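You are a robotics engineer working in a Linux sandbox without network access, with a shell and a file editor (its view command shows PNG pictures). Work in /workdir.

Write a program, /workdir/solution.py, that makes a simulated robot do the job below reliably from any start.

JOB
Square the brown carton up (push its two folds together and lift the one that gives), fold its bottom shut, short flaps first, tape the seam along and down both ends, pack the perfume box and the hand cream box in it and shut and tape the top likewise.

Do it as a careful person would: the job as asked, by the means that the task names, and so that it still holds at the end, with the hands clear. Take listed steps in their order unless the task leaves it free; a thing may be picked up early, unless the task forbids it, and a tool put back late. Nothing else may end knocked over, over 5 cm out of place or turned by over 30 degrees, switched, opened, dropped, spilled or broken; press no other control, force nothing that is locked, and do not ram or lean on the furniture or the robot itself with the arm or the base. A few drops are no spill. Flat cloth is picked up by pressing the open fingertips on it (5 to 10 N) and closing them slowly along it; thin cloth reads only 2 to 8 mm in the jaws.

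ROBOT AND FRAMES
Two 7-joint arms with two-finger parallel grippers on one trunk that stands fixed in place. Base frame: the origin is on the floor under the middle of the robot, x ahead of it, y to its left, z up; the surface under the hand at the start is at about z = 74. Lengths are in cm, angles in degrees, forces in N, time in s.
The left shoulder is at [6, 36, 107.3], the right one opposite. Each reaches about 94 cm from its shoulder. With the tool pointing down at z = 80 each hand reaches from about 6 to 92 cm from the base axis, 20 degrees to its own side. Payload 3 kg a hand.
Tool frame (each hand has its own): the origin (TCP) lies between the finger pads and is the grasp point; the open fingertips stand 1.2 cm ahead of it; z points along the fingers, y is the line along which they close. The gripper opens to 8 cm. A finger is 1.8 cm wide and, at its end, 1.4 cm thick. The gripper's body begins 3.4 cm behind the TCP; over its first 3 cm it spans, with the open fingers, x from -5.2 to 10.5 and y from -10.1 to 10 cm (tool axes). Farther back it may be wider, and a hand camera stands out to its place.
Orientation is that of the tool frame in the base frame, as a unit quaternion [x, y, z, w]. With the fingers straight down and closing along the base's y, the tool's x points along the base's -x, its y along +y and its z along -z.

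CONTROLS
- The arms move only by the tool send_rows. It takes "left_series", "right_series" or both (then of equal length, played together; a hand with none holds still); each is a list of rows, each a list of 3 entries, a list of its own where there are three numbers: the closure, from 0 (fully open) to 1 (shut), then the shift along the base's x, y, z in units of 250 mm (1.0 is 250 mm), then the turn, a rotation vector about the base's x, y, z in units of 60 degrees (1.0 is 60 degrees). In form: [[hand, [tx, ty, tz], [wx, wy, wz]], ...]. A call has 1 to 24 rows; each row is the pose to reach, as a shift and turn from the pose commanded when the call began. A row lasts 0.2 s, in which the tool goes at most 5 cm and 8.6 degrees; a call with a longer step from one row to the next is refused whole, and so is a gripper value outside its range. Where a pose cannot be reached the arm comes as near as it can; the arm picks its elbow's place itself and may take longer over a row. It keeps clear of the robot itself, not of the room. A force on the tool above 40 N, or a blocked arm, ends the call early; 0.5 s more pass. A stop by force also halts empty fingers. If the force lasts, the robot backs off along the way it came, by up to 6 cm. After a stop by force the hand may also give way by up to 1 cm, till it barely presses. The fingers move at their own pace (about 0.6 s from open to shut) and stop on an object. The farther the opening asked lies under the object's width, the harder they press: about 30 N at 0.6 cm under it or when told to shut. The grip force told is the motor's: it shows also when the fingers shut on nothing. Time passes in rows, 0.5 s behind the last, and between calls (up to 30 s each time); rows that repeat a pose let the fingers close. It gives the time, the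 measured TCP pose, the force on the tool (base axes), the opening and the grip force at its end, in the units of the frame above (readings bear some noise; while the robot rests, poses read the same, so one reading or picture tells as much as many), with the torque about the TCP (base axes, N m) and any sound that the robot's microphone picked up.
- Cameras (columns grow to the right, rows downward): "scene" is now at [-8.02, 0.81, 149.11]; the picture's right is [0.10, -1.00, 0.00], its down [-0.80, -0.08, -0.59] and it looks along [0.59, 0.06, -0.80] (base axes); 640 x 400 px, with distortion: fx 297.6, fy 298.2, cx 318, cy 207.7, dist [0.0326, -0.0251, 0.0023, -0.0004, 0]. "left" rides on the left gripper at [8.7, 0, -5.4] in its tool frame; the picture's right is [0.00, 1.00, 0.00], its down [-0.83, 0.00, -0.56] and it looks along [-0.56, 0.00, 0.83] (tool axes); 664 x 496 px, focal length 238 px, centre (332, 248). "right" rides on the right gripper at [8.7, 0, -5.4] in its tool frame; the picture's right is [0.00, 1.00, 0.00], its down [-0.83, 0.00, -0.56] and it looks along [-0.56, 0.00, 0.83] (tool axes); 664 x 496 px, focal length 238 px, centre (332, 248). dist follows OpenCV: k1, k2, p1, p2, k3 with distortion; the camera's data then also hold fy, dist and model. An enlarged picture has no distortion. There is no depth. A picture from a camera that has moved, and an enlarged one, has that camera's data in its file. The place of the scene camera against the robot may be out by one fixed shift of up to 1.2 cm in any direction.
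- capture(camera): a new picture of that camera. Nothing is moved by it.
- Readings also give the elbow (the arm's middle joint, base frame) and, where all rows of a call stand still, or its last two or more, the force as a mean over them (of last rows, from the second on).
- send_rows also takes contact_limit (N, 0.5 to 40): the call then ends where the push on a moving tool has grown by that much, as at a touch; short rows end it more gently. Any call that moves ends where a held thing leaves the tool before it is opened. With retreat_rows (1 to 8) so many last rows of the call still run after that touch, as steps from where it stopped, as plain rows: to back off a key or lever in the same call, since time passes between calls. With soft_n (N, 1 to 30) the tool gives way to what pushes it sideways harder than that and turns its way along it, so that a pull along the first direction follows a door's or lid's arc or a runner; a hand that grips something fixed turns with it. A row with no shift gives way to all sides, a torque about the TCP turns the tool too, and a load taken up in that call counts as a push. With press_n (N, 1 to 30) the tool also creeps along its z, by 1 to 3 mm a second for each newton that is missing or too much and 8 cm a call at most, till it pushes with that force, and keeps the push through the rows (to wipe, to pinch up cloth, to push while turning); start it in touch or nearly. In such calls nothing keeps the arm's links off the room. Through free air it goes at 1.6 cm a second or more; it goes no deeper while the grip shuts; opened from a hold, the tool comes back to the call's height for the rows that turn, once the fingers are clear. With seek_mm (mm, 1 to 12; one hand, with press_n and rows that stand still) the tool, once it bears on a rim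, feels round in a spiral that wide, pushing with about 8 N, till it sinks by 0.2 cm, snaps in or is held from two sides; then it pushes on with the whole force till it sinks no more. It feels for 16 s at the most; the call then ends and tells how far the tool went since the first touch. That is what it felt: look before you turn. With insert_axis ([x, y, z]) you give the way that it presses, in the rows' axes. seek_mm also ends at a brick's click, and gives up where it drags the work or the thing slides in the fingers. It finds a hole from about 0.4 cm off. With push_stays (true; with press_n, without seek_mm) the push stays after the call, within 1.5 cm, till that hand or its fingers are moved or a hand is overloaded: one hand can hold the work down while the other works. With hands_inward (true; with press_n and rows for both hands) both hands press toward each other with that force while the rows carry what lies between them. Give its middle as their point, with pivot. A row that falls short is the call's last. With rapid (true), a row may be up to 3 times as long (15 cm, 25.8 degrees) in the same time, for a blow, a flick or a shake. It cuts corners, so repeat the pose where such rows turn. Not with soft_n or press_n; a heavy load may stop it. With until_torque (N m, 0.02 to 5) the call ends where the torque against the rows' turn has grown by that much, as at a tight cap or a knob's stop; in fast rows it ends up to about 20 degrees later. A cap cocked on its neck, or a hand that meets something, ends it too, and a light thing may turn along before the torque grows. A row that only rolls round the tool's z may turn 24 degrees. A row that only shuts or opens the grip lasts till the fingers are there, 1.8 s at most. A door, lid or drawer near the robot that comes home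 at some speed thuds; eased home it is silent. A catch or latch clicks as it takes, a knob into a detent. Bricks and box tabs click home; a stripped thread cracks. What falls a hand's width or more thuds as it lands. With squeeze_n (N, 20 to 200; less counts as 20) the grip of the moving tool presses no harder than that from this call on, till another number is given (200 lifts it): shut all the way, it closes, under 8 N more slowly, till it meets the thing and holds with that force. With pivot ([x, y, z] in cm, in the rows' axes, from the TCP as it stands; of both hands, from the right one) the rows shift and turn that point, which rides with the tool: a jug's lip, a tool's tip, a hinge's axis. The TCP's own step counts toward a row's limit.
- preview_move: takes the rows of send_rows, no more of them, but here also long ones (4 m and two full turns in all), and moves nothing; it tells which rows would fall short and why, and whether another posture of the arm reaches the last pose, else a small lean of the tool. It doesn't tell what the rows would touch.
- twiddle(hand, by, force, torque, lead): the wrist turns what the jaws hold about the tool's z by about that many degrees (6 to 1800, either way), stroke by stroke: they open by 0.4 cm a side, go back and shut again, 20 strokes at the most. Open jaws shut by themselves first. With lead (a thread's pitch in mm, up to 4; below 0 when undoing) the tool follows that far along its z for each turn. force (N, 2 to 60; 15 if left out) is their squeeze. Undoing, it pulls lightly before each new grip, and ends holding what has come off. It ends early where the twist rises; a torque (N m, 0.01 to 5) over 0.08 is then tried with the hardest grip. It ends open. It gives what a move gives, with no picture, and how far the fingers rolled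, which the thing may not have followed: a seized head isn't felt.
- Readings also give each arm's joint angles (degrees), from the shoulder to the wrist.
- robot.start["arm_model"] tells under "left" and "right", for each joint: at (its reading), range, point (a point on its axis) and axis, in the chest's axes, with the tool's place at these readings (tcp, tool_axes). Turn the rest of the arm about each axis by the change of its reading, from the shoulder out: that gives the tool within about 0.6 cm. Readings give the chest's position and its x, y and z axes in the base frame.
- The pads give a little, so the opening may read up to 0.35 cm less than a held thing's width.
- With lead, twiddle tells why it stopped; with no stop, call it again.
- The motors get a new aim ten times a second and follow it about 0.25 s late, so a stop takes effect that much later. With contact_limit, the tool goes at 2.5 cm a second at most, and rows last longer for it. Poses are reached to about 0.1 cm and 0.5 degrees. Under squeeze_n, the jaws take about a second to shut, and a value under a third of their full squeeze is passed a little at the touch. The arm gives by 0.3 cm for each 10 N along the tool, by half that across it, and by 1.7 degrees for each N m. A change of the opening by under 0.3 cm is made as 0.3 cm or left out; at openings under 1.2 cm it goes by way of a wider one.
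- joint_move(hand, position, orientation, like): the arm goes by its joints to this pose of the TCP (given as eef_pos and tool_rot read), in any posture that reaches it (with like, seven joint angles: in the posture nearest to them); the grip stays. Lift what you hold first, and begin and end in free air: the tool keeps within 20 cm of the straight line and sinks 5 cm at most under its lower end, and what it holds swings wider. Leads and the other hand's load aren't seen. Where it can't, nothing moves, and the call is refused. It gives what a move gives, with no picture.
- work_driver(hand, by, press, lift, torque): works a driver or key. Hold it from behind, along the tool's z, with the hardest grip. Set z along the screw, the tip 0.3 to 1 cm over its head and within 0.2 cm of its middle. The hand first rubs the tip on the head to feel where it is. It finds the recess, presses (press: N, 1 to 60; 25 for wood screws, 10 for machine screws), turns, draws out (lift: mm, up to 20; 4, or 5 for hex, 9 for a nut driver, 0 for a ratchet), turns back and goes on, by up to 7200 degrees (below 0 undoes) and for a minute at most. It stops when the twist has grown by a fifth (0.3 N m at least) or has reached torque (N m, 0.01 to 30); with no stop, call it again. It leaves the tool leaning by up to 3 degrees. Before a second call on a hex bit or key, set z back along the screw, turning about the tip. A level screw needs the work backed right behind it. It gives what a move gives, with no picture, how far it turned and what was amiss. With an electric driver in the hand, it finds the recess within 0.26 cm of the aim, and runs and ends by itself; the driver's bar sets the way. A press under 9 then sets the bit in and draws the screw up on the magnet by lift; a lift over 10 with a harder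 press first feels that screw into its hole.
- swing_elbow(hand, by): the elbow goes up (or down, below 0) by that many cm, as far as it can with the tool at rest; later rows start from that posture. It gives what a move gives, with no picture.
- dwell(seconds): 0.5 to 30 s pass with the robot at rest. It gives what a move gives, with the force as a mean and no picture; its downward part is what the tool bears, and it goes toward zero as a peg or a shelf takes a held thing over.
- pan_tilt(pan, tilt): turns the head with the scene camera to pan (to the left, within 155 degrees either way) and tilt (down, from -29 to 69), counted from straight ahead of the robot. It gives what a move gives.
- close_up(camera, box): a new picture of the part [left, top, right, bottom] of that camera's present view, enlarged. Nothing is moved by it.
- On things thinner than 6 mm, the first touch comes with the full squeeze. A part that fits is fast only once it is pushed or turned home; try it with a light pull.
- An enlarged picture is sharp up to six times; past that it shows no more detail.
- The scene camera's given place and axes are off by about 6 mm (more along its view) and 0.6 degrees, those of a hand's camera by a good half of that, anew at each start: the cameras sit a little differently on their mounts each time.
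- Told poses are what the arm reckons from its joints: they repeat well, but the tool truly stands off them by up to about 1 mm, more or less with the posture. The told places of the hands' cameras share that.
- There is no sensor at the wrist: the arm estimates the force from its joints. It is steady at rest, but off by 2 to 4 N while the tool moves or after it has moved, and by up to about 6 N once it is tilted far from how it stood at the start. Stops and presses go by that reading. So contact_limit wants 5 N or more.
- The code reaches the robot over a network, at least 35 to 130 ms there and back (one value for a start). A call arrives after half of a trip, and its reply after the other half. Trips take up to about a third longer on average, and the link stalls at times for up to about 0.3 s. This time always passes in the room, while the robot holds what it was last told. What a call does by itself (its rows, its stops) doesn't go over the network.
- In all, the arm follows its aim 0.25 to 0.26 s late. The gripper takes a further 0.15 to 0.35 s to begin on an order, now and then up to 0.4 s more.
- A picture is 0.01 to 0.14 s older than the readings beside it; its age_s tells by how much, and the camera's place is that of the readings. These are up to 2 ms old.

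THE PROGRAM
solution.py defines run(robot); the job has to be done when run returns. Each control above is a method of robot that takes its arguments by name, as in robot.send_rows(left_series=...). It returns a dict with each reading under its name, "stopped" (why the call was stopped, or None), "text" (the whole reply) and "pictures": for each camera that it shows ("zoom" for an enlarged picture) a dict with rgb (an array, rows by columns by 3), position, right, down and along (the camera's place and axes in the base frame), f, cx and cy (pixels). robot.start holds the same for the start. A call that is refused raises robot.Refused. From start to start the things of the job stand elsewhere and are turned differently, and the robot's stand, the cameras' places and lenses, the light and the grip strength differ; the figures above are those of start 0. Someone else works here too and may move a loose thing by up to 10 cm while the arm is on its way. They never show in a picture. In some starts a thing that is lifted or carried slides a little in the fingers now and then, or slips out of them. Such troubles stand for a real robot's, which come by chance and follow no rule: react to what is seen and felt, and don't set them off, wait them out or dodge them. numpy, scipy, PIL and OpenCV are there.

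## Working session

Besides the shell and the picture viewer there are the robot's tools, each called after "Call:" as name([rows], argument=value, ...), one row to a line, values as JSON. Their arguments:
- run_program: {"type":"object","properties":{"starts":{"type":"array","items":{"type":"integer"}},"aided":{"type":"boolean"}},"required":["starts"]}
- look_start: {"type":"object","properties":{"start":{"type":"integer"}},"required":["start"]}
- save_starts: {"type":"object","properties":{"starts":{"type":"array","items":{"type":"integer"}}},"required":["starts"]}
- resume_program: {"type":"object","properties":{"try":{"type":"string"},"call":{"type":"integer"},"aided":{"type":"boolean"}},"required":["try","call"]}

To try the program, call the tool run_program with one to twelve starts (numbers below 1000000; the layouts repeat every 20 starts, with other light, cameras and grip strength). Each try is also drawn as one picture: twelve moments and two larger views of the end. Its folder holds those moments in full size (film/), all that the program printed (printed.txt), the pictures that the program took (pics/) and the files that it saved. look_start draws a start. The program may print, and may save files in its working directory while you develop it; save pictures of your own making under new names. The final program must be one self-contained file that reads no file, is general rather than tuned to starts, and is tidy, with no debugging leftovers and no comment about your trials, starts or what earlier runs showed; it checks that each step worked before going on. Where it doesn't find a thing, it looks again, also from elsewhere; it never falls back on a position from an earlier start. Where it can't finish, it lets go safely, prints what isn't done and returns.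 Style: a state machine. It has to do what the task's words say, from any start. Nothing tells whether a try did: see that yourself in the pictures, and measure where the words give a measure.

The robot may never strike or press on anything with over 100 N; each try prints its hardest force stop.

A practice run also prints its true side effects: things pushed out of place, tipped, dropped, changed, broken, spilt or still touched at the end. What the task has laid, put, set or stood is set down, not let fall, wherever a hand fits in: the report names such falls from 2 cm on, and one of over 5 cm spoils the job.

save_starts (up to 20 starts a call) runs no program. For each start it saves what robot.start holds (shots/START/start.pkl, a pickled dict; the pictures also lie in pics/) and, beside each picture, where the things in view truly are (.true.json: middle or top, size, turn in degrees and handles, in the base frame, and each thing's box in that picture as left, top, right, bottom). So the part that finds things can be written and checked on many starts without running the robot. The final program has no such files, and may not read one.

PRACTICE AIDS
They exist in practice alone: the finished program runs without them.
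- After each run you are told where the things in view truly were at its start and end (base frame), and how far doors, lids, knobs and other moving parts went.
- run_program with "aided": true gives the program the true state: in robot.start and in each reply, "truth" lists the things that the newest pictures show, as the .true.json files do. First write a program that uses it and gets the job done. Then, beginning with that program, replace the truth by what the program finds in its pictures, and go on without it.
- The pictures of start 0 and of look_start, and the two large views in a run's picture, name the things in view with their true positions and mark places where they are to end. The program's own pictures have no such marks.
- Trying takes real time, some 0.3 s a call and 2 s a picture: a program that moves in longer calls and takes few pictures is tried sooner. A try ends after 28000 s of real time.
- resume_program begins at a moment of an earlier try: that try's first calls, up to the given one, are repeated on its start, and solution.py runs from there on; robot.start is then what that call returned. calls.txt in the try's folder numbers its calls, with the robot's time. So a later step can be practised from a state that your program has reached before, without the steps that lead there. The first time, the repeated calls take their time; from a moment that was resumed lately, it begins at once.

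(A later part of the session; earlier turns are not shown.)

```bash
cd /workdir; ls dev; cat dev/show3.py; cat dev/drop_lab.py; cat dev/mk.sh dev/dl.sh dev/sum.sh dev/build.sh
```

```text
a.png
b.png
build.sh
build_truth.sh
coll.py
data.py
dl.sh
drop_lab.py
ed.py
exp.sh
exp2.sh
gun_test.py
kin.py
last.sh
layouts.py
lg.sh
lib0.py
m0.png
m1.png
mk.sh
mont.py
plate_lab.py
rect.py
show3.py
slip_lab.py
src
src_074
src_aided
steps.py
sum.sh
survey.py
t1.py
t2.py
t3.py
t4.py
tails.py
tape_lab.py
tapekin.py
tapekin2.py
tapekin3.py
tp.sh
v.py
x.py
exec(open('/workdir/dev/gun_test.py').read().split("if __name__")[0])
def triple(rd,state,k):
    fs=sorted(glob.glob(rd+'/*%s*.pkl'%state),key=lambda f:int(os.path.basename(f).split('_')[0])); L=[i for i,f in enumerate(fs) if f.endswith('left.pkl')][k]
    return {f.split('_')[-1][:-4].replace('zoom','scene'):load(f) for f in fs[L-1:L+2]}
if sys.argv[0].endswith('show3.py'):
    D=triple('/workdir/runs/'+sys.argv[1],sys.argv[2],int(sys.argv[3])); s=D['scene']['pic']['rgb']
    sheet([s[80:320,190:510]]+[D[h]['pic']['rgb'] for h in HANDS],3,480)
    for d in D.values(): print(d['call'],{n:(t['centre'],t['yaw'],t.get('tilt'),t.get('handles')) for n,t in d['truth'].items() if 'carton' not in n and 'tray' not in n})

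import random
LAB_DROPS=globals().get('LAB_DROPS',6)
def prepare(job,state):
    rnd=random.Random(globals().get('SEED',1)); a=job.arms; count=[0]
    job.VISITS=dict.fromkeys(['inspect','recover','take_gun','tape','fetch_gun','set_carton','flip_gun'],200)
    def tape():
        if count[0]>=LAB_DROPS: return None
        count[0]+=1; job.expect(job.carton,long=90); r=Roller(a,job.carton,job.top); c=job.carton; start=a.aim['right']
        b=lambda al,k:r.pose(r.FAR-al,-6.5,100).by(k*c.across); cut=r.pose(r.NEAR+2.5,-5.5,125); p=cut.by(12*c.across)
        kind=rnd.choice(globals().get('KINDS',['raise','raise','way','way','back'])); u=rnd.random()
        ways={'raise':gun_raising(job.gun_home)[::-1][:12],'way':[start,b(-1.5,15).at_height(start.p[2]),b(0,12.5),b(1.6,10.5),b(2.5,0)],'back':[start,start.up(2.5),p.by(4*(c.across-c.along)),p,cut]}[kind]
        k=u*(len(ways)-1); a.move('right',ways[1:int(k)+1]+[Leg('right',ways[int(k)],ways[int(k)+1]).pose(k%1)])
        log('DROP',count[0],kind,'%.2f'%u,f1(a.aim['right'].p)); a.closure['right']=0.0
        with suppress(Trouble): a.move('right',[a.aim['right']],hold=3)
        raise Trouble('lab drop')
    tape.__name__='tape'; job.tape=tape
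    def step(state,old=job.step):
        r=old(state)
        if r==job.recover and 'lab drop' not in LAST[0]:
            FAILS[0]+=1; log('  WHY',LAST[0])
            if FAILS[0]>globals().get('MAXFAIL',4): return None
        return r
    job.step=step
LAST=['']; FAILS=[0]
def print(*a): LAST[0]=' '.join(map(str,a))
_gun=Eyes.gun
def gun_zoomed(s,*a):
    r=_gun(s,*a)
    if r.kind: s.take('scene',np.vstack(placed(gun_model(r.kind),r.spot))[::9])
    return r
Eyes.gun=gun_zoomed
#!/bin/bash
# mk.sh RUN_start STATEFILE LAB "python settings"
{ echo "RESUME='/workdir/runs/$1/$2.st'"; echo "$4"; [ -n "$3" ] && cat /workdir/dev/$3.py; } > /workdir/dev/x.py; bash /workdir/dev/build.sh /workdir/dev/x.py
#!/bin/bash
# dl.sh RUN START : drop-lab digest
grep -E "^DROP|^    gun |^    box |route|stroke|WHY|stopped|Traceback|Error|set_carton|flip_gun|^    carton" /workdir/runs/$1_start$2/log.txt | sed -e 's/; the commanded.*//' -e "s/planned.*err/err/" -e 's/ [A-Za-z]*=[-0-9]*//g' | awk '{k=$1" "$6" "$7" "$8; if($1=="carton" && k==last) next; if($1=="carton") last=k; print}' | cut -c1-${3:-170}
#!/bin/bash
# sum.sh RUN : one short block per start
for d in /workdir/runs/$1_start*; do
python3 - $d <<'PY'
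import sys,re,os
d=sys.argv[1]; L=open(d+'/log.txt').read().split('\n')
st=[l.split()[3] for l in L if l.startswith('STATE')]
ab=''.join({'place_flat':'p','square':'Q','stand_up':'U','fold_short_flaps':'s','fold_long_flaps':'l','take_gun':'g','tape':'T','return_gun':'r','turn_onto_end':'e','turn_onto_bottom':'b','open_top':'o','pack':'P','recover':'!','fetch_gun':'F','give_up':'X','report':'.','check_tape':'c','flip_gun':'V','set_carton':'C','fetch_box':'B'}.get(s,'') for s in st)
g=[re.search(r' g(\d+)',l).group(1) for l in L if l.startswith('    roll')]
errs=[tuple(map(float,m.groups())) for l in L if l.startswith('    carton') for m in [re.search(r'err\(al (\S+) ac (\S+) yaw (\S+)\)',l)] if m]
print(os.path.basename(d),ab,'grip',g[:1],'shares',' '.join(l.split()[1] for l in L if l.startswith('    share')),'maxerr',[max(abs(e[i]) for e in errs) for i in range(3)] if errs else '', 'elbow',max(int(l.split()[-2]) for l in L if l.startswith('STATE')))
for l in L:
    if ('stopped' in l or 'thud' in l) and l.startswith('   #') or 'Traceback' in l: print('    ',l[:170])
PY
done
# build.sh [final | EXTRA_FILE]
cd /workdir/dev/src; F="10_base.py 20_vision.py 30_poses.py 35_eyes.py 38_roller.py 40_job.py"
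if [ "$1" = final ]; then cat $F > /workdir/solution.py; else cat $F dev_tail.py $1 > /workdir/solution.py; fi; python3 -m py_compile /workdir/solution.py
```

```bash
cd /workdir; bash dev/build.sh
```

```text
(no output)
```

Call:
run_program(starts=[12,13,16,17,18,19], aided=true)

```text
start 12: the program ran to its end; ended at 100 s after 79 calls; force stops 0; side effects: none; picture: runs/081_start12/film.png
truly, at the start (base frame, cm): brown carton middle [63.9, -15.5, 74.2], turned -69.0 degrees; perfume box middle [58.6, 21.3, 76.4], turned 164.0 degrees; brown carton inside top [59.9, -17.0, 81.8], turned -69.0 degrees; hand cream box middle [55.8, 9.6, 76.2], turned 169.0 degrees; wooden tray middle [57.2, 15.5, 74.6], turned -103.0 degrees; brown carton front bottom flap middle [55.8, -18.5, 74.2], turned to 0.0 degrees (shut 90.0, open 0.0); brown carton left bottom flap middle [54.9, -15.1, 74.8], turned to 0.0 degrees (shut 90.0, open 0.0); brown carton back bottom flap middle [61.1, -32.6, 75.1], turned to 0.0 degrees (shut 90.0, open 0.0); brown carton left wall middle [62.6, -12.2, 74.8], turned to 2.0 degrees (shut 90.0, open 0.0); brown carton back wall middle [69.2, -29.5, 75.1], turned to 178.0 degrees (shut 90.0, open 0.0); brown carton left top flap middle [70.4, -9.3, 74.8], turned to 0.0 degrees (shut 90.0, open 0.0); brown carton front top flap middle [72.0, -12.5, 74.2], turned to 0.0 degrees (shut 90.0, open 0.0); brown carton back top flap middle [77.2, -26.5, 75.1], turned to 0.0 degrees (shut 90.0, open 0.0); red tape gun middle [58.6, -55.5, 76.9], turned 8.0 degrees
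truly, at the end (base frame, cm): brown carton middle [48.3, -16.4, 74.2], turned -81.0 degrees; perfume box middle [58.6, 21.3, 76.4], turned 164.0 degrees; brown carton inside top [44.1, -17.0, 81.8], turned -81.0 degrees; hand cream box middle [55.8, 9.6, 76.2], turned 169.0 degrees; brown carton back bottom flap middle [42.2, -32.6, 75.1], turned to 0.5 degrees (shut 90.0, open 0.0); brown carton back wall middle [50.7, -31.2, 75.1], turned to 178.0 degrees (shut 90.0, open 0.0); red tape gun middle [58.6, -55.5, 76.9], turned 8.0 degrees; wooden tray middle [57.2, 15.5, 74.6], turned -103.0 degrees; brown carton back top flap middle [59.2, -29.8, 75.1], turned to 0.0 degrees (shut 90.0, open 0.0); brown carton front bottom flap middle [39.8, -17.8, 74.2], turned to 0.0 degrees (shut 90.0, open 0.0)
truly, parts that move: brown carton front bottom flap turns from 90 (shut) to 0 (open) degrees: 0 at the start, 0 to 0 on the way, 0 at the end; brown carton left bottom flap turns from 90 (shut) to 0 (open) degrees: 0 at the start, 0 to 0 on the way, 0 at the end; brown carton back bottom flap turns from 90 (shut) to 0 (open) degrees: 0 at the start, 0 to 0.6 on the way, 0.5 at the end; brown carton left wall turns from 90 (shut) to 0 (open) degrees: 2 at the start, 2 to 2 on the way, 2 at the end; brown carton back wall turns from 90 (shut) to 0 (open) degrees: 178 at the start, 178 to 178 on the way, 178 at the end; brown carton left top flap turns from 90 (shut) to 0 (open) degrees: 0 at the start, 0 to 0 on the way, 0 at the end; brown carton front top flap turns from 90 (shut) to 0 (open) degrees: 0 at the start, 0 to 0 on the way, 0 at the end; brown carton back top flap turns from 90 (shut) to 0 (open) degrees: 0 at the start, 0 to 0 on the way, 0 at the end
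square: the carton is not where it should be
square: the carton is not where it should be
square: the carton is not where it should be
square: the carton is not where it should be
Not done: square the carton up, shut its bottom, tape its bottom, pack the perfume box, pack the hand cream box, shut its top, tape its top

start 13: the program ran to its end; ended at 649 s after 288 calls; force stops 0; side effects: none; picture: runs/081_start13/film.png
truly, at the start (base frame, cm): brown carton middle [50.5, -13.5, 74.2], turned -90.0 degrees; perfume box middle [50.2, 12.7, 76.4], turned -65.0 degrees; brown carton inside top [46.2, -13.5, 81.8], turned -90.0 degrees; hand cream box middle [60.9, 18.1, 76.2], turned -61.0 degrees; brown carton back wall middle [50.5, -28.5, 75.1], turned to 178.0 degrees (shut 90.0, open 0.0); brown carton left wall middle [50.5, -10.0, 74.8], turned to 2.0 degrees (shut 90.0, open 0.0); brown carton back bottom flap middle [41.8, -28.5, 75.1], turned to 0.0 degrees (shut 90.0, open 0.0); brown carton front bottom flap middle [41.8, -13.5, 74.2], turned to 0.0 degrees (shut 90.0, open 0.0); brown carton left bottom flap middle [42.2, -10.0, 74.8], turned to 0.0 degrees (shut 90.0, open 0.0); brown carton back top flap middle [59.1, -28.5, 75.1], turned to 0.0 degrees (shut 90.0, open 0.0); brown carton front top flap middle [59.1, -13.5, 74.2], turned to 0.0 degrees (shut 90.0, open 0.0); brown carton left top flap middle [58.7, -10.0, 74.8], turned to 0.0 degrees (shut 90.0, open 0.0); wooden tray middle [55.6, 15.4, 74.6], turned 27.0 degrees; brown carton right bottom flap middle [42.2, -32.0, 74.4], turned to -0.0 degrees (shut 90.0, open 0.0); red tape gun middle [52.6, -51.9, 76.9], turned 0.0 degrees
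truly, at the end (base frame, cm): brown carton middle [50.0, -7.3, 79.0], turned 25.0 degrees; red tape gun middle [53.2, -51.7, 76.9], turned 0.0 degrees; brown carton left top flap middle [46.4, -17.6, 83.2], turned to 93.8 degrees (shut 90.0, open 0.0); brown carton back top flap middle [54.4, -17.9, 83.8], turned to 90.4 degrees (shut 90.0, open 0.0); wooden tray middle [55.6, 15.4, 74.6], turned 27.0 degrees; brown carton left wall middle [42.9, -19.1, 79.0], turned to 92.3 degrees (shut 90.0, open 0.0); brown carton back wall middle [56.0, -21.4, 79.0], turned to 87.7 degrees (shut 90.0, open 0.0); brown carton front top flap middle [51.6, -10.7, 83.8], turned to 90.4 degrees (shut 90.0, open 0.0); brown carton right top flap middle [59.6, -11.0, 83.3], turned to 92.0 degrees (shut 90.0, open 0.0)
truly, parts that move: brown carton back wall turns from 90 (shut) to 0 (open) degrees: 178 at the start, 45 to 178 on the way, 87.7 at the end; brown carton left wall turns from 90 (shut) to 0 (open) degrees: 2 at the start, 2 to 135 on the way, 92.3 at the end; brown carton back bottom flap turns from 90 (shut) to 0 (open) degrees: 0 at the start, 0 to 90.4 on the way, 90 at the end; brown carton front bottom flap turns from 90 (shut) to 0 (open) degrees: 0 at the start, 0 to 90.4 on the way, 90 at the end; brown carton left bottom flap turns from 90 (shut) to 0 (open) degrees: 0 at the start, 0 to 156.4 on the way, 90.7 at the end; brown carton back top flap turns from 90 (shut) to 0 (open) degrees: 0 at the start, -94.5 to 90.4 on the way, 90.4 at the end; brown carton front top flap turns from 90 (shut) to 0 (open) degrees: 0 at the start, -95 to 90.4 on the way, 90.4 at the end; brown carton left top flap turns from 90 (shut) to 0 (open) degrees: 0 at the start,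 0 to 156.6 on the way, 93.8 at the end
The carton is packed and taped.

start 16: the program ran to its end; ended at 832 s after 348 calls; force stops 0; side effects: none; picture: runs/081_start16/film.png
truly, at the start (base frame, cm): brown carton middle [52.7, -12.6, 74.2], turned -44.0 degrees; perfume box middle [49.8, 27.6, 76.4], turned -162.0 degrees; brown carton inside top [49.8, -15.6, 81.8], turned -44.0 degrees; hand cream box middle [54.0, 16.4, 76.2], turned -157.0 degrees; brown carton back bottom flap middle [57.5, -29.2, 75.1], turned to 0.0 degrees (shut 90.0, open 0.0); brown carton back wall middle [63.5, -23.0, 75.1], turned to 178.0 degrees (shut 90.0, open 0.0); wooden tray middle [51.9, 22.0, 74.6], turned -69.0 degrees; brown carton back top flap middle [69.5, -16.7, 75.1], turned to 0.0 degrees (shut 90.0, open 0.0); brown carton front bottom flap middle [46.7, -18.8, 74.2], turned to 0.0 degrees (shut 90.0, open 0.0); brown carton left bottom flap middle [44.5, -16.1, 74.8], turned to 0.0 degrees (shut 90.0, open 0.0); brown carton left wall middle [50.2, -10.1, 74.8], turned to 2.0 degrees (shut 90.0, open 0.0); red tape gun middle [55.6, -51.2, 76.9], turned -7.0 degrees; brown carton front top flap middle [58.7, -6.3, 74.2], turned to 0.0 degrees (shut 90.0, open 0.0); brown carton left top flap middle [55.9, -4.2, 74.8], turned to 0.0 degrees (shut 90.0, open 0.0)
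truly, at the end (base frame, cm): brown carton middle [50.6, -5.8, 79.0], turned 26.0 degrees; wooden tray middle [51.9, 22.0, 74.6], turned -69.0 degrees; red tape gun middle [56.3, -50.9, 76.9], turned -7.0 degrees; brown carton left top flap middle [47.1, -16.0, 83.3], turned to 92.0 degrees (shut 90.0, open 0.0); brown carton back top flap middle [55.2, -16.3, 83.8], turned to 90.4 degrees (shut 90.0, open 0.0); brown carton left wall middle [43.6, -17.6, 79.0], turned to 91.3 degrees (shut 90.0, open 0.0); brown carton back wall middle [56.9, -19.8, 79.0], turned to 88.7 degrees (shut 90.0, open 0.0); brown carton front top flap middle [52.2, -9.2, 83.8], turned to 90.5 degrees (shut 90.0, open 0.0)
truly, parts that move: brown carton back bottom flap turns from 90 (shut) to 0 (open) degrees: 0 at the start, 0 to 90.5 on the way, 90 at the end; brown carton back wall turns from 90 (shut) to 0 (open) degrees: 178 at the start, 45 to 178 on the way, 88.7 at the end; brown carton back top flap turns from 90 (shut) to 0 (open) degrees: 0 at the start, -93.2 to 90.4 on the way, 90.4 at the end; brown carton front bottom flap turns from 90 (shut) to 0 (open) degrees: 0 at the start, 0 to 90.5 on the way, 90 at the end; brown carton left bottom flap turns from 90 (shut) to 0 (open) degrees: 0 at the start, 0 to 155.3 on the way, 90.1 at the end; brown carton left wall turns from 90 (shut) to 0 (open) degrees: 2 at the start, 2 to 135 on the way, 91.3 at the end; brown carton front top flap turns from 90 (shut) to 0 (open) degrees: 0 at the start, -94.8 to 90.5 on the way, 90.5 at the end; brown carton left top flap turns from 90 (shut) to 0 (open) degrees: 0 at the start, 0 to 153.5 on the way, 92 at the end
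tape: the roller did not meet the near wall
The carton is packed and taped.

start 17: the program ran to its end; ended at 650 s after 290 calls; force stops 0; side effects: none; picture: runs/081_start17/film.png
truly, at the start (base frame, cm): brown carton middle [54.5, -4.9, 74.2], turned -72.0 degrees; perfume box middle [55.3, 22.3, 76.4], turned -49.0 degrees; brown carton inside top [50.5, -6.2, 81.8], turned -72.0 degrees; hand cream box middle [64.0, 30.5, 76.2], turned -44.0 degrees; brown carton back wall middle [59.0, -19.2, 75.1], turned to 178.0 degrees (shut 90.0, open 0.0); brown carton back top flap middle [67.3, -16.6, 75.1], turned to 0.0 degrees (shut 90.0, open 0.0); brown carton back bottom flap middle [50.8, -21.8, 75.1], turned to 0.0 degrees (shut 90.0, open 0.0); brown carton front top flap middle [62.7, -2.3, 74.2], turned to 0.0 degrees (shut 90.0, open 0.0); brown carton left top flap middle [61.3, 0.9, 74.8], turned to 0.0 degrees (shut 90.0, open 0.0); brown carton left wall middle [53.4, -1.6, 74.8], turned to 2.0 degrees (shut 90.0, open 0.0); brown carton front bottom flap middle [46.3, -7.5, 74.2], turned to 0.0 degrees (shut 90.0, open 0.0); carton leaflet middle [90.8, -17.3, 87.3], turned -95.0 degrees; brown carton left bottom flap middle [45.6, -4.1, 74.8], turned to 0.0 degrees (shut 90.0, open 0.0); wooden tray middle [59.7, 26.4, 74.6], turned 43.0 degrees; red tape gun middle [49.5, -48.6, 76.9], turned -5.0 degrees
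truly, at the end (base frame, cm): brown carton middle [49.9, -5.4, 79.0], turned 26.0 degrees; red tape gun middle [50.1, -49.0, 76.9], turned -6.0 degrees; wooden tray middle [59.7, 26.4, 74.6], turned 43.0 degrees; brown carton left top flap middle [46.5, -15.7, 83.1], turned to 94.0 degrees (shut 90.0, open 0.0); brown carton back top flap middle [54.6, -15.9, 83.8], turned to 90.4 degrees (shut 90.0, open 0.0); brown carton left wall middle [43.0, -17.3, 79.0], turned to 91.8 degrees (shut 90.0, open 0.0); brown carton back wall middle [56.2, -19.4, 79.0], turned to 88.2 degrees (shut 90.0, open 0.0); brown carton front top flap middle [51.6, -8.8, 83.8], turned to 90.4 degrees (shut 90.0, open 0.0)
truly, parts that move: brown carton back wall turns from 90 (shut) to 0 (open) degrees: 178 at the start, 45.2 to 178 on the way, 88.2 at the end; brown carton back top flap turns from 90 (shut) to 0 (open) degrees: 0 at the start, -94 to 90.5 on the way, 90.4 at the end; brown carton back bottom flap turns from 90 (shut) to 0 (open) degrees: 0 at the start, 0 to 90.4 on the way, 90 at the end; brown carton front top flap turns from 90 (shut) to 0 (open) degrees: 0 at the start, -93.3 to 90.4 on the way, 90.4 at the end; brown carton left top flap turns from 90 (shut) to 0 (open) degrees: 0 at the start, 0 to 157 on the way, 94 at the end; brown carton left wall turns from 90 (shut) to 0 (open) degrees: 2 at the start, 2 to 134.8 on the way, 91.8 at the end; brown carton front bottom flap turns from 90 (shut) to 0 (open) degrees: 0 at the start, 0 to 90.5 on the way, 90 at the end; brown carton left bottom flap turns from 90 (shut) to 0 (open) degrees: 0 at the start, 0 to 153.7 on the way, 89.7 at the end
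The carton is packed and taped.

start 18: the program ran to its end; ended at 674 s after 286 calls; force stops 0; side effects: none; picture: runs/081_start18/film.png
truly, at the start (base frame, cm): brown carton middle [44.1, -16.8, 74.2], turned -107.0 degrees; perfume box middle [52.4, 25.9, 76.4], turned -126.0 degrees; brown carton inside top [40.0, -15.6, 81.8], turned -107.0 degrees; hand cream box middle [62.4, 19.3, 76.2], turned -121.0 degrees; brown carton back top flap middle [47.9, -33.7, 75.1], turned to 0.0 degrees (shut 90.0, open 0.0); brown carton front top flap middle [52.3, -19.4, 74.2], turned to 0.0 degrees (shut 90.0, open 0.0); wooden tray middle [57.4, 22.6, 74.6], turned -34.0 degrees; brown carton left top flap middle [53.0, -15.9, 74.8], turned to 0.0 degrees (shut 90.0, open 0.0); brown carton back wall middle [39.6, -31.1, 75.1], turned to 178.0 degrees (shut 90.0, open 0.0); carton leaflet middle [85.5, -28.8, 87.3], turned -88.0 degrees; brown carton left wall middle [45.1, -13.4, 74.8], turned to 2.0 degrees (shut 90.0, open 0.0); red tape gun middle [45.5, -54.6, 76.9], turned -17.0 degrees; brown carton back bottom flap middle [31.4, -28.6, 75.1], turned to 0.0 degrees (shut 90.0, open 0.0); brown carton front bottom flap middle [35.8, -14.2, 74.2], turned to 0.0 degrees (shut 90.0, open 0.0); brown carton left bottom flap middle [37.2, -11.0, 74.8], turned to 0.0 degrees (shut 90.0, open 0.0)
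truly, at the end (base frame, cm): brown carton middle [49.4, -6.0, 79.0], turned 25.0 degrees; red tape gun middle [46.2, -55.0, 76.9], turned -17.0 degrees; wooden tray middle [57.4, 22.6, 74.6], turned -34.0 degrees; brown carton left top flap middle [46.0, -16.0, 83.2], turned to 93.6 degrees (shut 90.0, open 0.0); brown carton back top flap middle [54.4, -16.4, 83.8], turned to 90.5 degrees (shut 90.0, open 0.0); brown carton left wall middle [42.6, -17.6, 79.0], turned to 89.3 degrees (shut 90.0, open 0.0); brown carton back wall middle [56.0, -19.8, 79.0], turned to 90.7 degrees (shut 90.0, open 0.0); brown carton front top flap middle [51.0, -9.4, 83.8], turned to 90.5 degrees (shut 90.0, open 0.0)
truly, parts that move: brown carton back top flap turns from 90 (shut) to 0 (open) degrees: 0 at the start, -94.5 to 90.5 on the way, 90.5 at the end; brown carton front top flap turns from 90 (shut) to 0 (open) degrees: 0 at the start, -94.1 to 90.5 on the way, 90.5 at the end; brown carton left top flap turns from 90 (shut) to 0 (open) degrees: 0 at the start, 0 to 155.9 on the way, 93.6 at the end; brown carton back wall turns from 90 (shut) to 0 (open) degrees: 178 at the start, 45 to 178 on the way, 90.7 at the end; brown carton left wall turns from 90 (shut) to 0 (open) degrees: 2 at the start, 2 to 135 on the way, 89.3 at the end; brown carton back bottom flap turns from 90 (shut) to 0 (open) degrees: 0 at the start, 0 to 90.6 on the way, 90.1 at the end; brown carton front bottom flap turns from 90 (shut) to 0 (open) degrees: 0 at the start, 0 to 90.6 on the way, 90.1 at the end; brown carton left bottom flap turns from 90 (shut) to 0 (open) degrees: 0 at the start, 0 to 156 on the way, 90.7 at the end
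The carton is packed and taped.

start 19: the program ran to its end; ended at 555 s after 248 calls; force stops 1, the hardest at 52 N; side effects: parcel gun is still touched; picture: runs/081_start19/film.png
truly, at the start (base frame, cm): brown carton middle [52.6, -14.5, 74.2], turned -71.0 degrees; perfume box middle [53.5, 26.1, 76.4], turned -136.0 degrees; brown carton inside top [48.6, -15.8, 81.8], turned -71.0 degrees; hand cream box middle [62.2, 17.8, 76.2], turned -131.0 degrees; brown carton left wall middle [51.5, -11.1, 74.8], turned to 2.0 degrees (shut 90.0, open 0.0); brown carton left bottom flap middle [43.7, -13.8, 74.8], turned to 0.0 degrees (shut 90.0, open 0.0); brown carton front bottom flap middle [44.4, -17.3, 74.2], turned to 0.0 degrees (shut 90.0, open 0.0); wooden tray middle [57.8, 21.9, 74.6], turned -43.0 degrees; brown carton back wall middle [57.5, -28.6, 75.1], turned to 178.0 degrees (shut 90.0, open 0.0); brown carton back bottom flap middle [49.3, -31.5, 75.1], turned to 0.0 degrees (shut 90.0, open 0.0); brown carton left top flap middle [59.3, -8.5, 74.8], turned to 0.0 degrees (shut 90.0, open 0.0); brown carton front top flap middle [60.8, -11.6, 74.2], turned to 0.0 degrees (shut 90.0, open 0.0); brown carton back top flap middle [65.7, -25.8, 75.1], turned to 0.0 degrees (shut 90.0, open 0.0)
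truly, at the end (base frame, cm): brown carton middle [48.0, -7.6, 86.4], turned -156.0 degrees; perfume box middle [53.5, 26.1, 76.4], turned -136.0 degrees; brown carton inside top [51.1, -14.6, 90.6], turned -156.0 degrees; hand cream box middle [62.2, 17.8, 76.2], turned -131.0 degrees; red tape gun middle [44.8, -49.1, 88.8], turned 84.0 degrees; brown carton back wall middle [53.8, -21.8, 86.4], turned to 92.1 degrees (shut 90.0, open 0.0); brown carton right wall middle [40.7, -19.3, 86.4], turned to 87.9 degrees (shut 90.0, open 0.0); brown carton back bottom flap middle [52.2, -18.3, 91.2], turned to 90.4 degrees (shut 90.0, open 0.0); brown carton right bottom flap middle [44.2, -17.8, 90.6], turned to 94.0 degrees (shut 90.0, open 0.0); brown carton right top flap middle [40.7, -19.2, 78.2], turned to -0.0 degrees (shut 90.0, open 0.0); brown carton front bottom flap middle [49.6, -11.1, 91.2], turned to 90.4 degrees (shut 90.0, open 0.0); brown carton left bottom flap middle [57.6, -11.6, 90.6], turned to 93.7 degrees (shut 90.0, open 0.0)
truly, parts that move: brown carton left wall turns from 90 (shut) to 0 (open) degrees: 2 at the start, 2 to 134.8 on the way, 87.9 at the end; brown carton left bottom flap turns from 90 (shut) to 0 (open) degrees: 0 at the start, 0 to 156.5 on the way, 93.7 at the end; brown carton front bottom flap turns from 90 (shut) to 0 (open) degrees: 0 at the start, 0 to 90.4 on the way, 90.4 at the end; brown carton back wall turns from 90 (shut) to 0 (open) degrees: 178 at the start, 45.2 to 178 on the way, 92.1 at the end; brown carton back bottom flap turns from 90 (shut) to 0 (open) degrees: 0 at the start, 0 to 90.4 on the way, 90.4 at the end; brown carton left top flap turns from 90 (shut) to 0 (open) degrees: 0 at the start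, 0 to 2.8 on the way, 1.3 at the end; brown carton front top flap turns from 90 (shut) to 0 (open) degrees: 0 at the start, -0.4 to 1.2 on the way, 0.2 at the end; brown carton back top flap turns from 90 (shut) to 0 (open) degrees: 0 at the start, 0 to 2.3 on the way, 1.5 at the end
tape: stopped in row 6 (right hand): the held thing left the tool; the commanded pose is now the measured one
tape: the roller did not meet the top
tape: the right hand did not reach its pose
recover: the right hand did not reach its pose
recover: joint_move was refused: it found no way there; nothing moved
recover: joint_move was refused: it found no way there; nothing moved
recover: joint_move was refused: it found no way there; nothing moved
recover: joint_move was refused: it found no way there; nothing moved
recover: joint_move was refused: it found no way there; nothing moved
recover: joint_move was refused: it found no way there; nothing moved
recover: joint_move was refused: it found no way there; nothing moved
could not draw back: joint_move was refused: it found no way there; nothing moved
Not done: shut its bottom, tape its bottom, pack the perfume box, pack the hand cream box, shut its top, tape its top, put the tape gun back
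```

```bash
cd /workdir; bash dev/sum.sh 081; grep -v "^    roll\|^    share" runs/081_start12/log.txt | cut -c1-220 | head -40
```

```text
081_start12 ppQ!pQ!pQ!pQ!pQX. grip [] shares  maxerr [0.33, 0.03, 1.8] elbow 35
081_start13 ppQUslgTrceboPPslgTrc. grip ['36'] shares 1.00 1.00 1.00 1.00 1.00 1.00 maxerr [0.65, 1.15, 4.1] elbow 48
081_start16 ppQUslgT!FgTrceboPPslgTrc. grip ['30'] shares 1.00 1.00 1.00 1.00 1.00 1.00 maxerr [0.7, 0.64, 3.5] elbow 49
081_start17 ppQUslgTrceboPPslgTrc. grip ['28'] shares 1.00 1.00 1.00 1.00 1.00 1.00 maxerr [0.54, 0.84, 2.9] elbow 50
081_start18 ppQUslgTrceboPPslgTrc. grip ['35'] shares 1.00 1.00 1.00 1.00 1.00 1.00 maxerr [0.78, 0.37, 1.9] elbow 48
081_start19 ppQUslgT!FFFFgT!FFgT!!!!!!!!!X. grip ['39'] shares  maxerr [0.41, 0.16, 3.6] elbow 46
        #92 send_rows [] stopped in row 6 (right hand): the held thing left the tool; the commanded pose is now the measured one
        #218 send_rows [] stopped in row 3 (right hand): the force on the tool passed its limit at 52 N (the readings are from after the stop); the commanded pose is now the m
STATE #0 t=0 survey elbows 0 0
    box [58.3 21.9 -15.0] err(al -0.50 ac 0.54 yaw 1.0) (0.7s)
    box [55.6 10.5 172.0] err(al 0.28 ac -0.91 yaw 3.0) (0.7s)
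    gun 0 [59.0 -56.1 9.0] TRUE [58.6, -55.5, 76.9] yaw 8.0 tilt 0 h [[49.6, -58.5, 76.9]] (5.3s)
    calibrate True [-0.2 -1.2 0.0] (0.0s)
    survey edge 40.2 leaflet [91.7 -21.2 14.6] goods ['[58.1 21.1 -15.5]', '[55.3 9.5 169.8]'] gun [59.0 -56.1 9.5] flat [66.4 -22.7 292.5] shift [-0.2 -1.2 0.0] err(al 0.15 ac -0.22 yaw 1.5) (7.9s)
STATE #21 t=5 place_flat elbows 35 -36
    from_hands carton [66.4 -22.2 290.8] guess [66.4 -22.7 292.5] err(al -0.34 ac -0.10 yaw -0.2) (0.2s)
    from_hands carton [49.1 -23.4 280.2] guess [49.2 -24.0 280.0] err(al -0.49 ac -0.27 yaw 1.2) (0.2s)
STATE #30 t=30 place_flat elbows 24 -36
STATE #30 t=30 square elbows 0 0
   TROUBLE l [45.2 -2.9 82.8] e[-0.3 0.0 -0.6] F[0.8 -1.1 0.1] w0.00 g15 J[9,28,33,129,-26,25,-18] | r [52.5 -43.7 83.3] e[-0.3 0.1 -0.6] F[1.9 0.3 0.6] w0.00 g16 J[-7,14,-3,142,14,26,58]
time: 37.3
left_eef_pos: [45.18, -2.93, 82.77]
left_tool_rot: [0.64, 0.767, -0.034, 0.039]
left_wrist_force: [0.8, -1.1, 0.1]
left_ft_torque: [0.12, 0.04, 0.07]
left_grip_width: 0.0
left_gripper_force: 14.7
left_joint angles: [8.9, 28.0, 32.7, 128.8, -26.1, 25.0, -18.2]
left_elbow: [26.01, 28.3, 131.9]
right_eef_pos: [52.49, -43.71, 83.29]
right_tool_rot: [0.642, 0.765, 0.035, -0.035]
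right_wrist_
STATE #34 t=37 recover elbows 30 -38
STATE #38 t=46 inspect elbows 31 -38
    carton ('flat', 2, 0) [49.5 -24.1 280.2] planned [49.1 -23.4 280.2] err(al 0.32 ac -0.03 yaw 1.2) Kw=178 (0.1s)
STATE #42 t=49 place_flat elbows 31 -32
STATE #42 t=49 square elbows 0 0
   TROUBLE l [45.8 -3.8 83.3] e[-0.0 -0.1 -0.0] F[1.5 -1.8 -1.2] w0.00 g16 J[18,26,25,128,-16,25,-25] | r [53.2 -44.5 83.8] e[-0.0 0.0 -0.1] F[2.4 0.0 0.6] w0.00 g16 J[-29,15,17,140,2,28,66]
time: 53.5
left_eef_pos: [45.8, -3.75, 83.31]
left_tool_rot: [0.639, 0.768, -0.036, 0.039]
left_wrist_force: [1.5, -1.8, -1.2]
left_ft_torque: [0.12, 0.22, -0.03]
left_grip_width: 0.0
left_gripper_force: 15.7
left_joint angles: [17.6, 26.1, 25.2, 127.7, -16.2, 24.6, -24.9]
left_elbow: [24.62, 26.41, 132.41]
right_eef_pos: [53.16, -44.53, 83.8]
```

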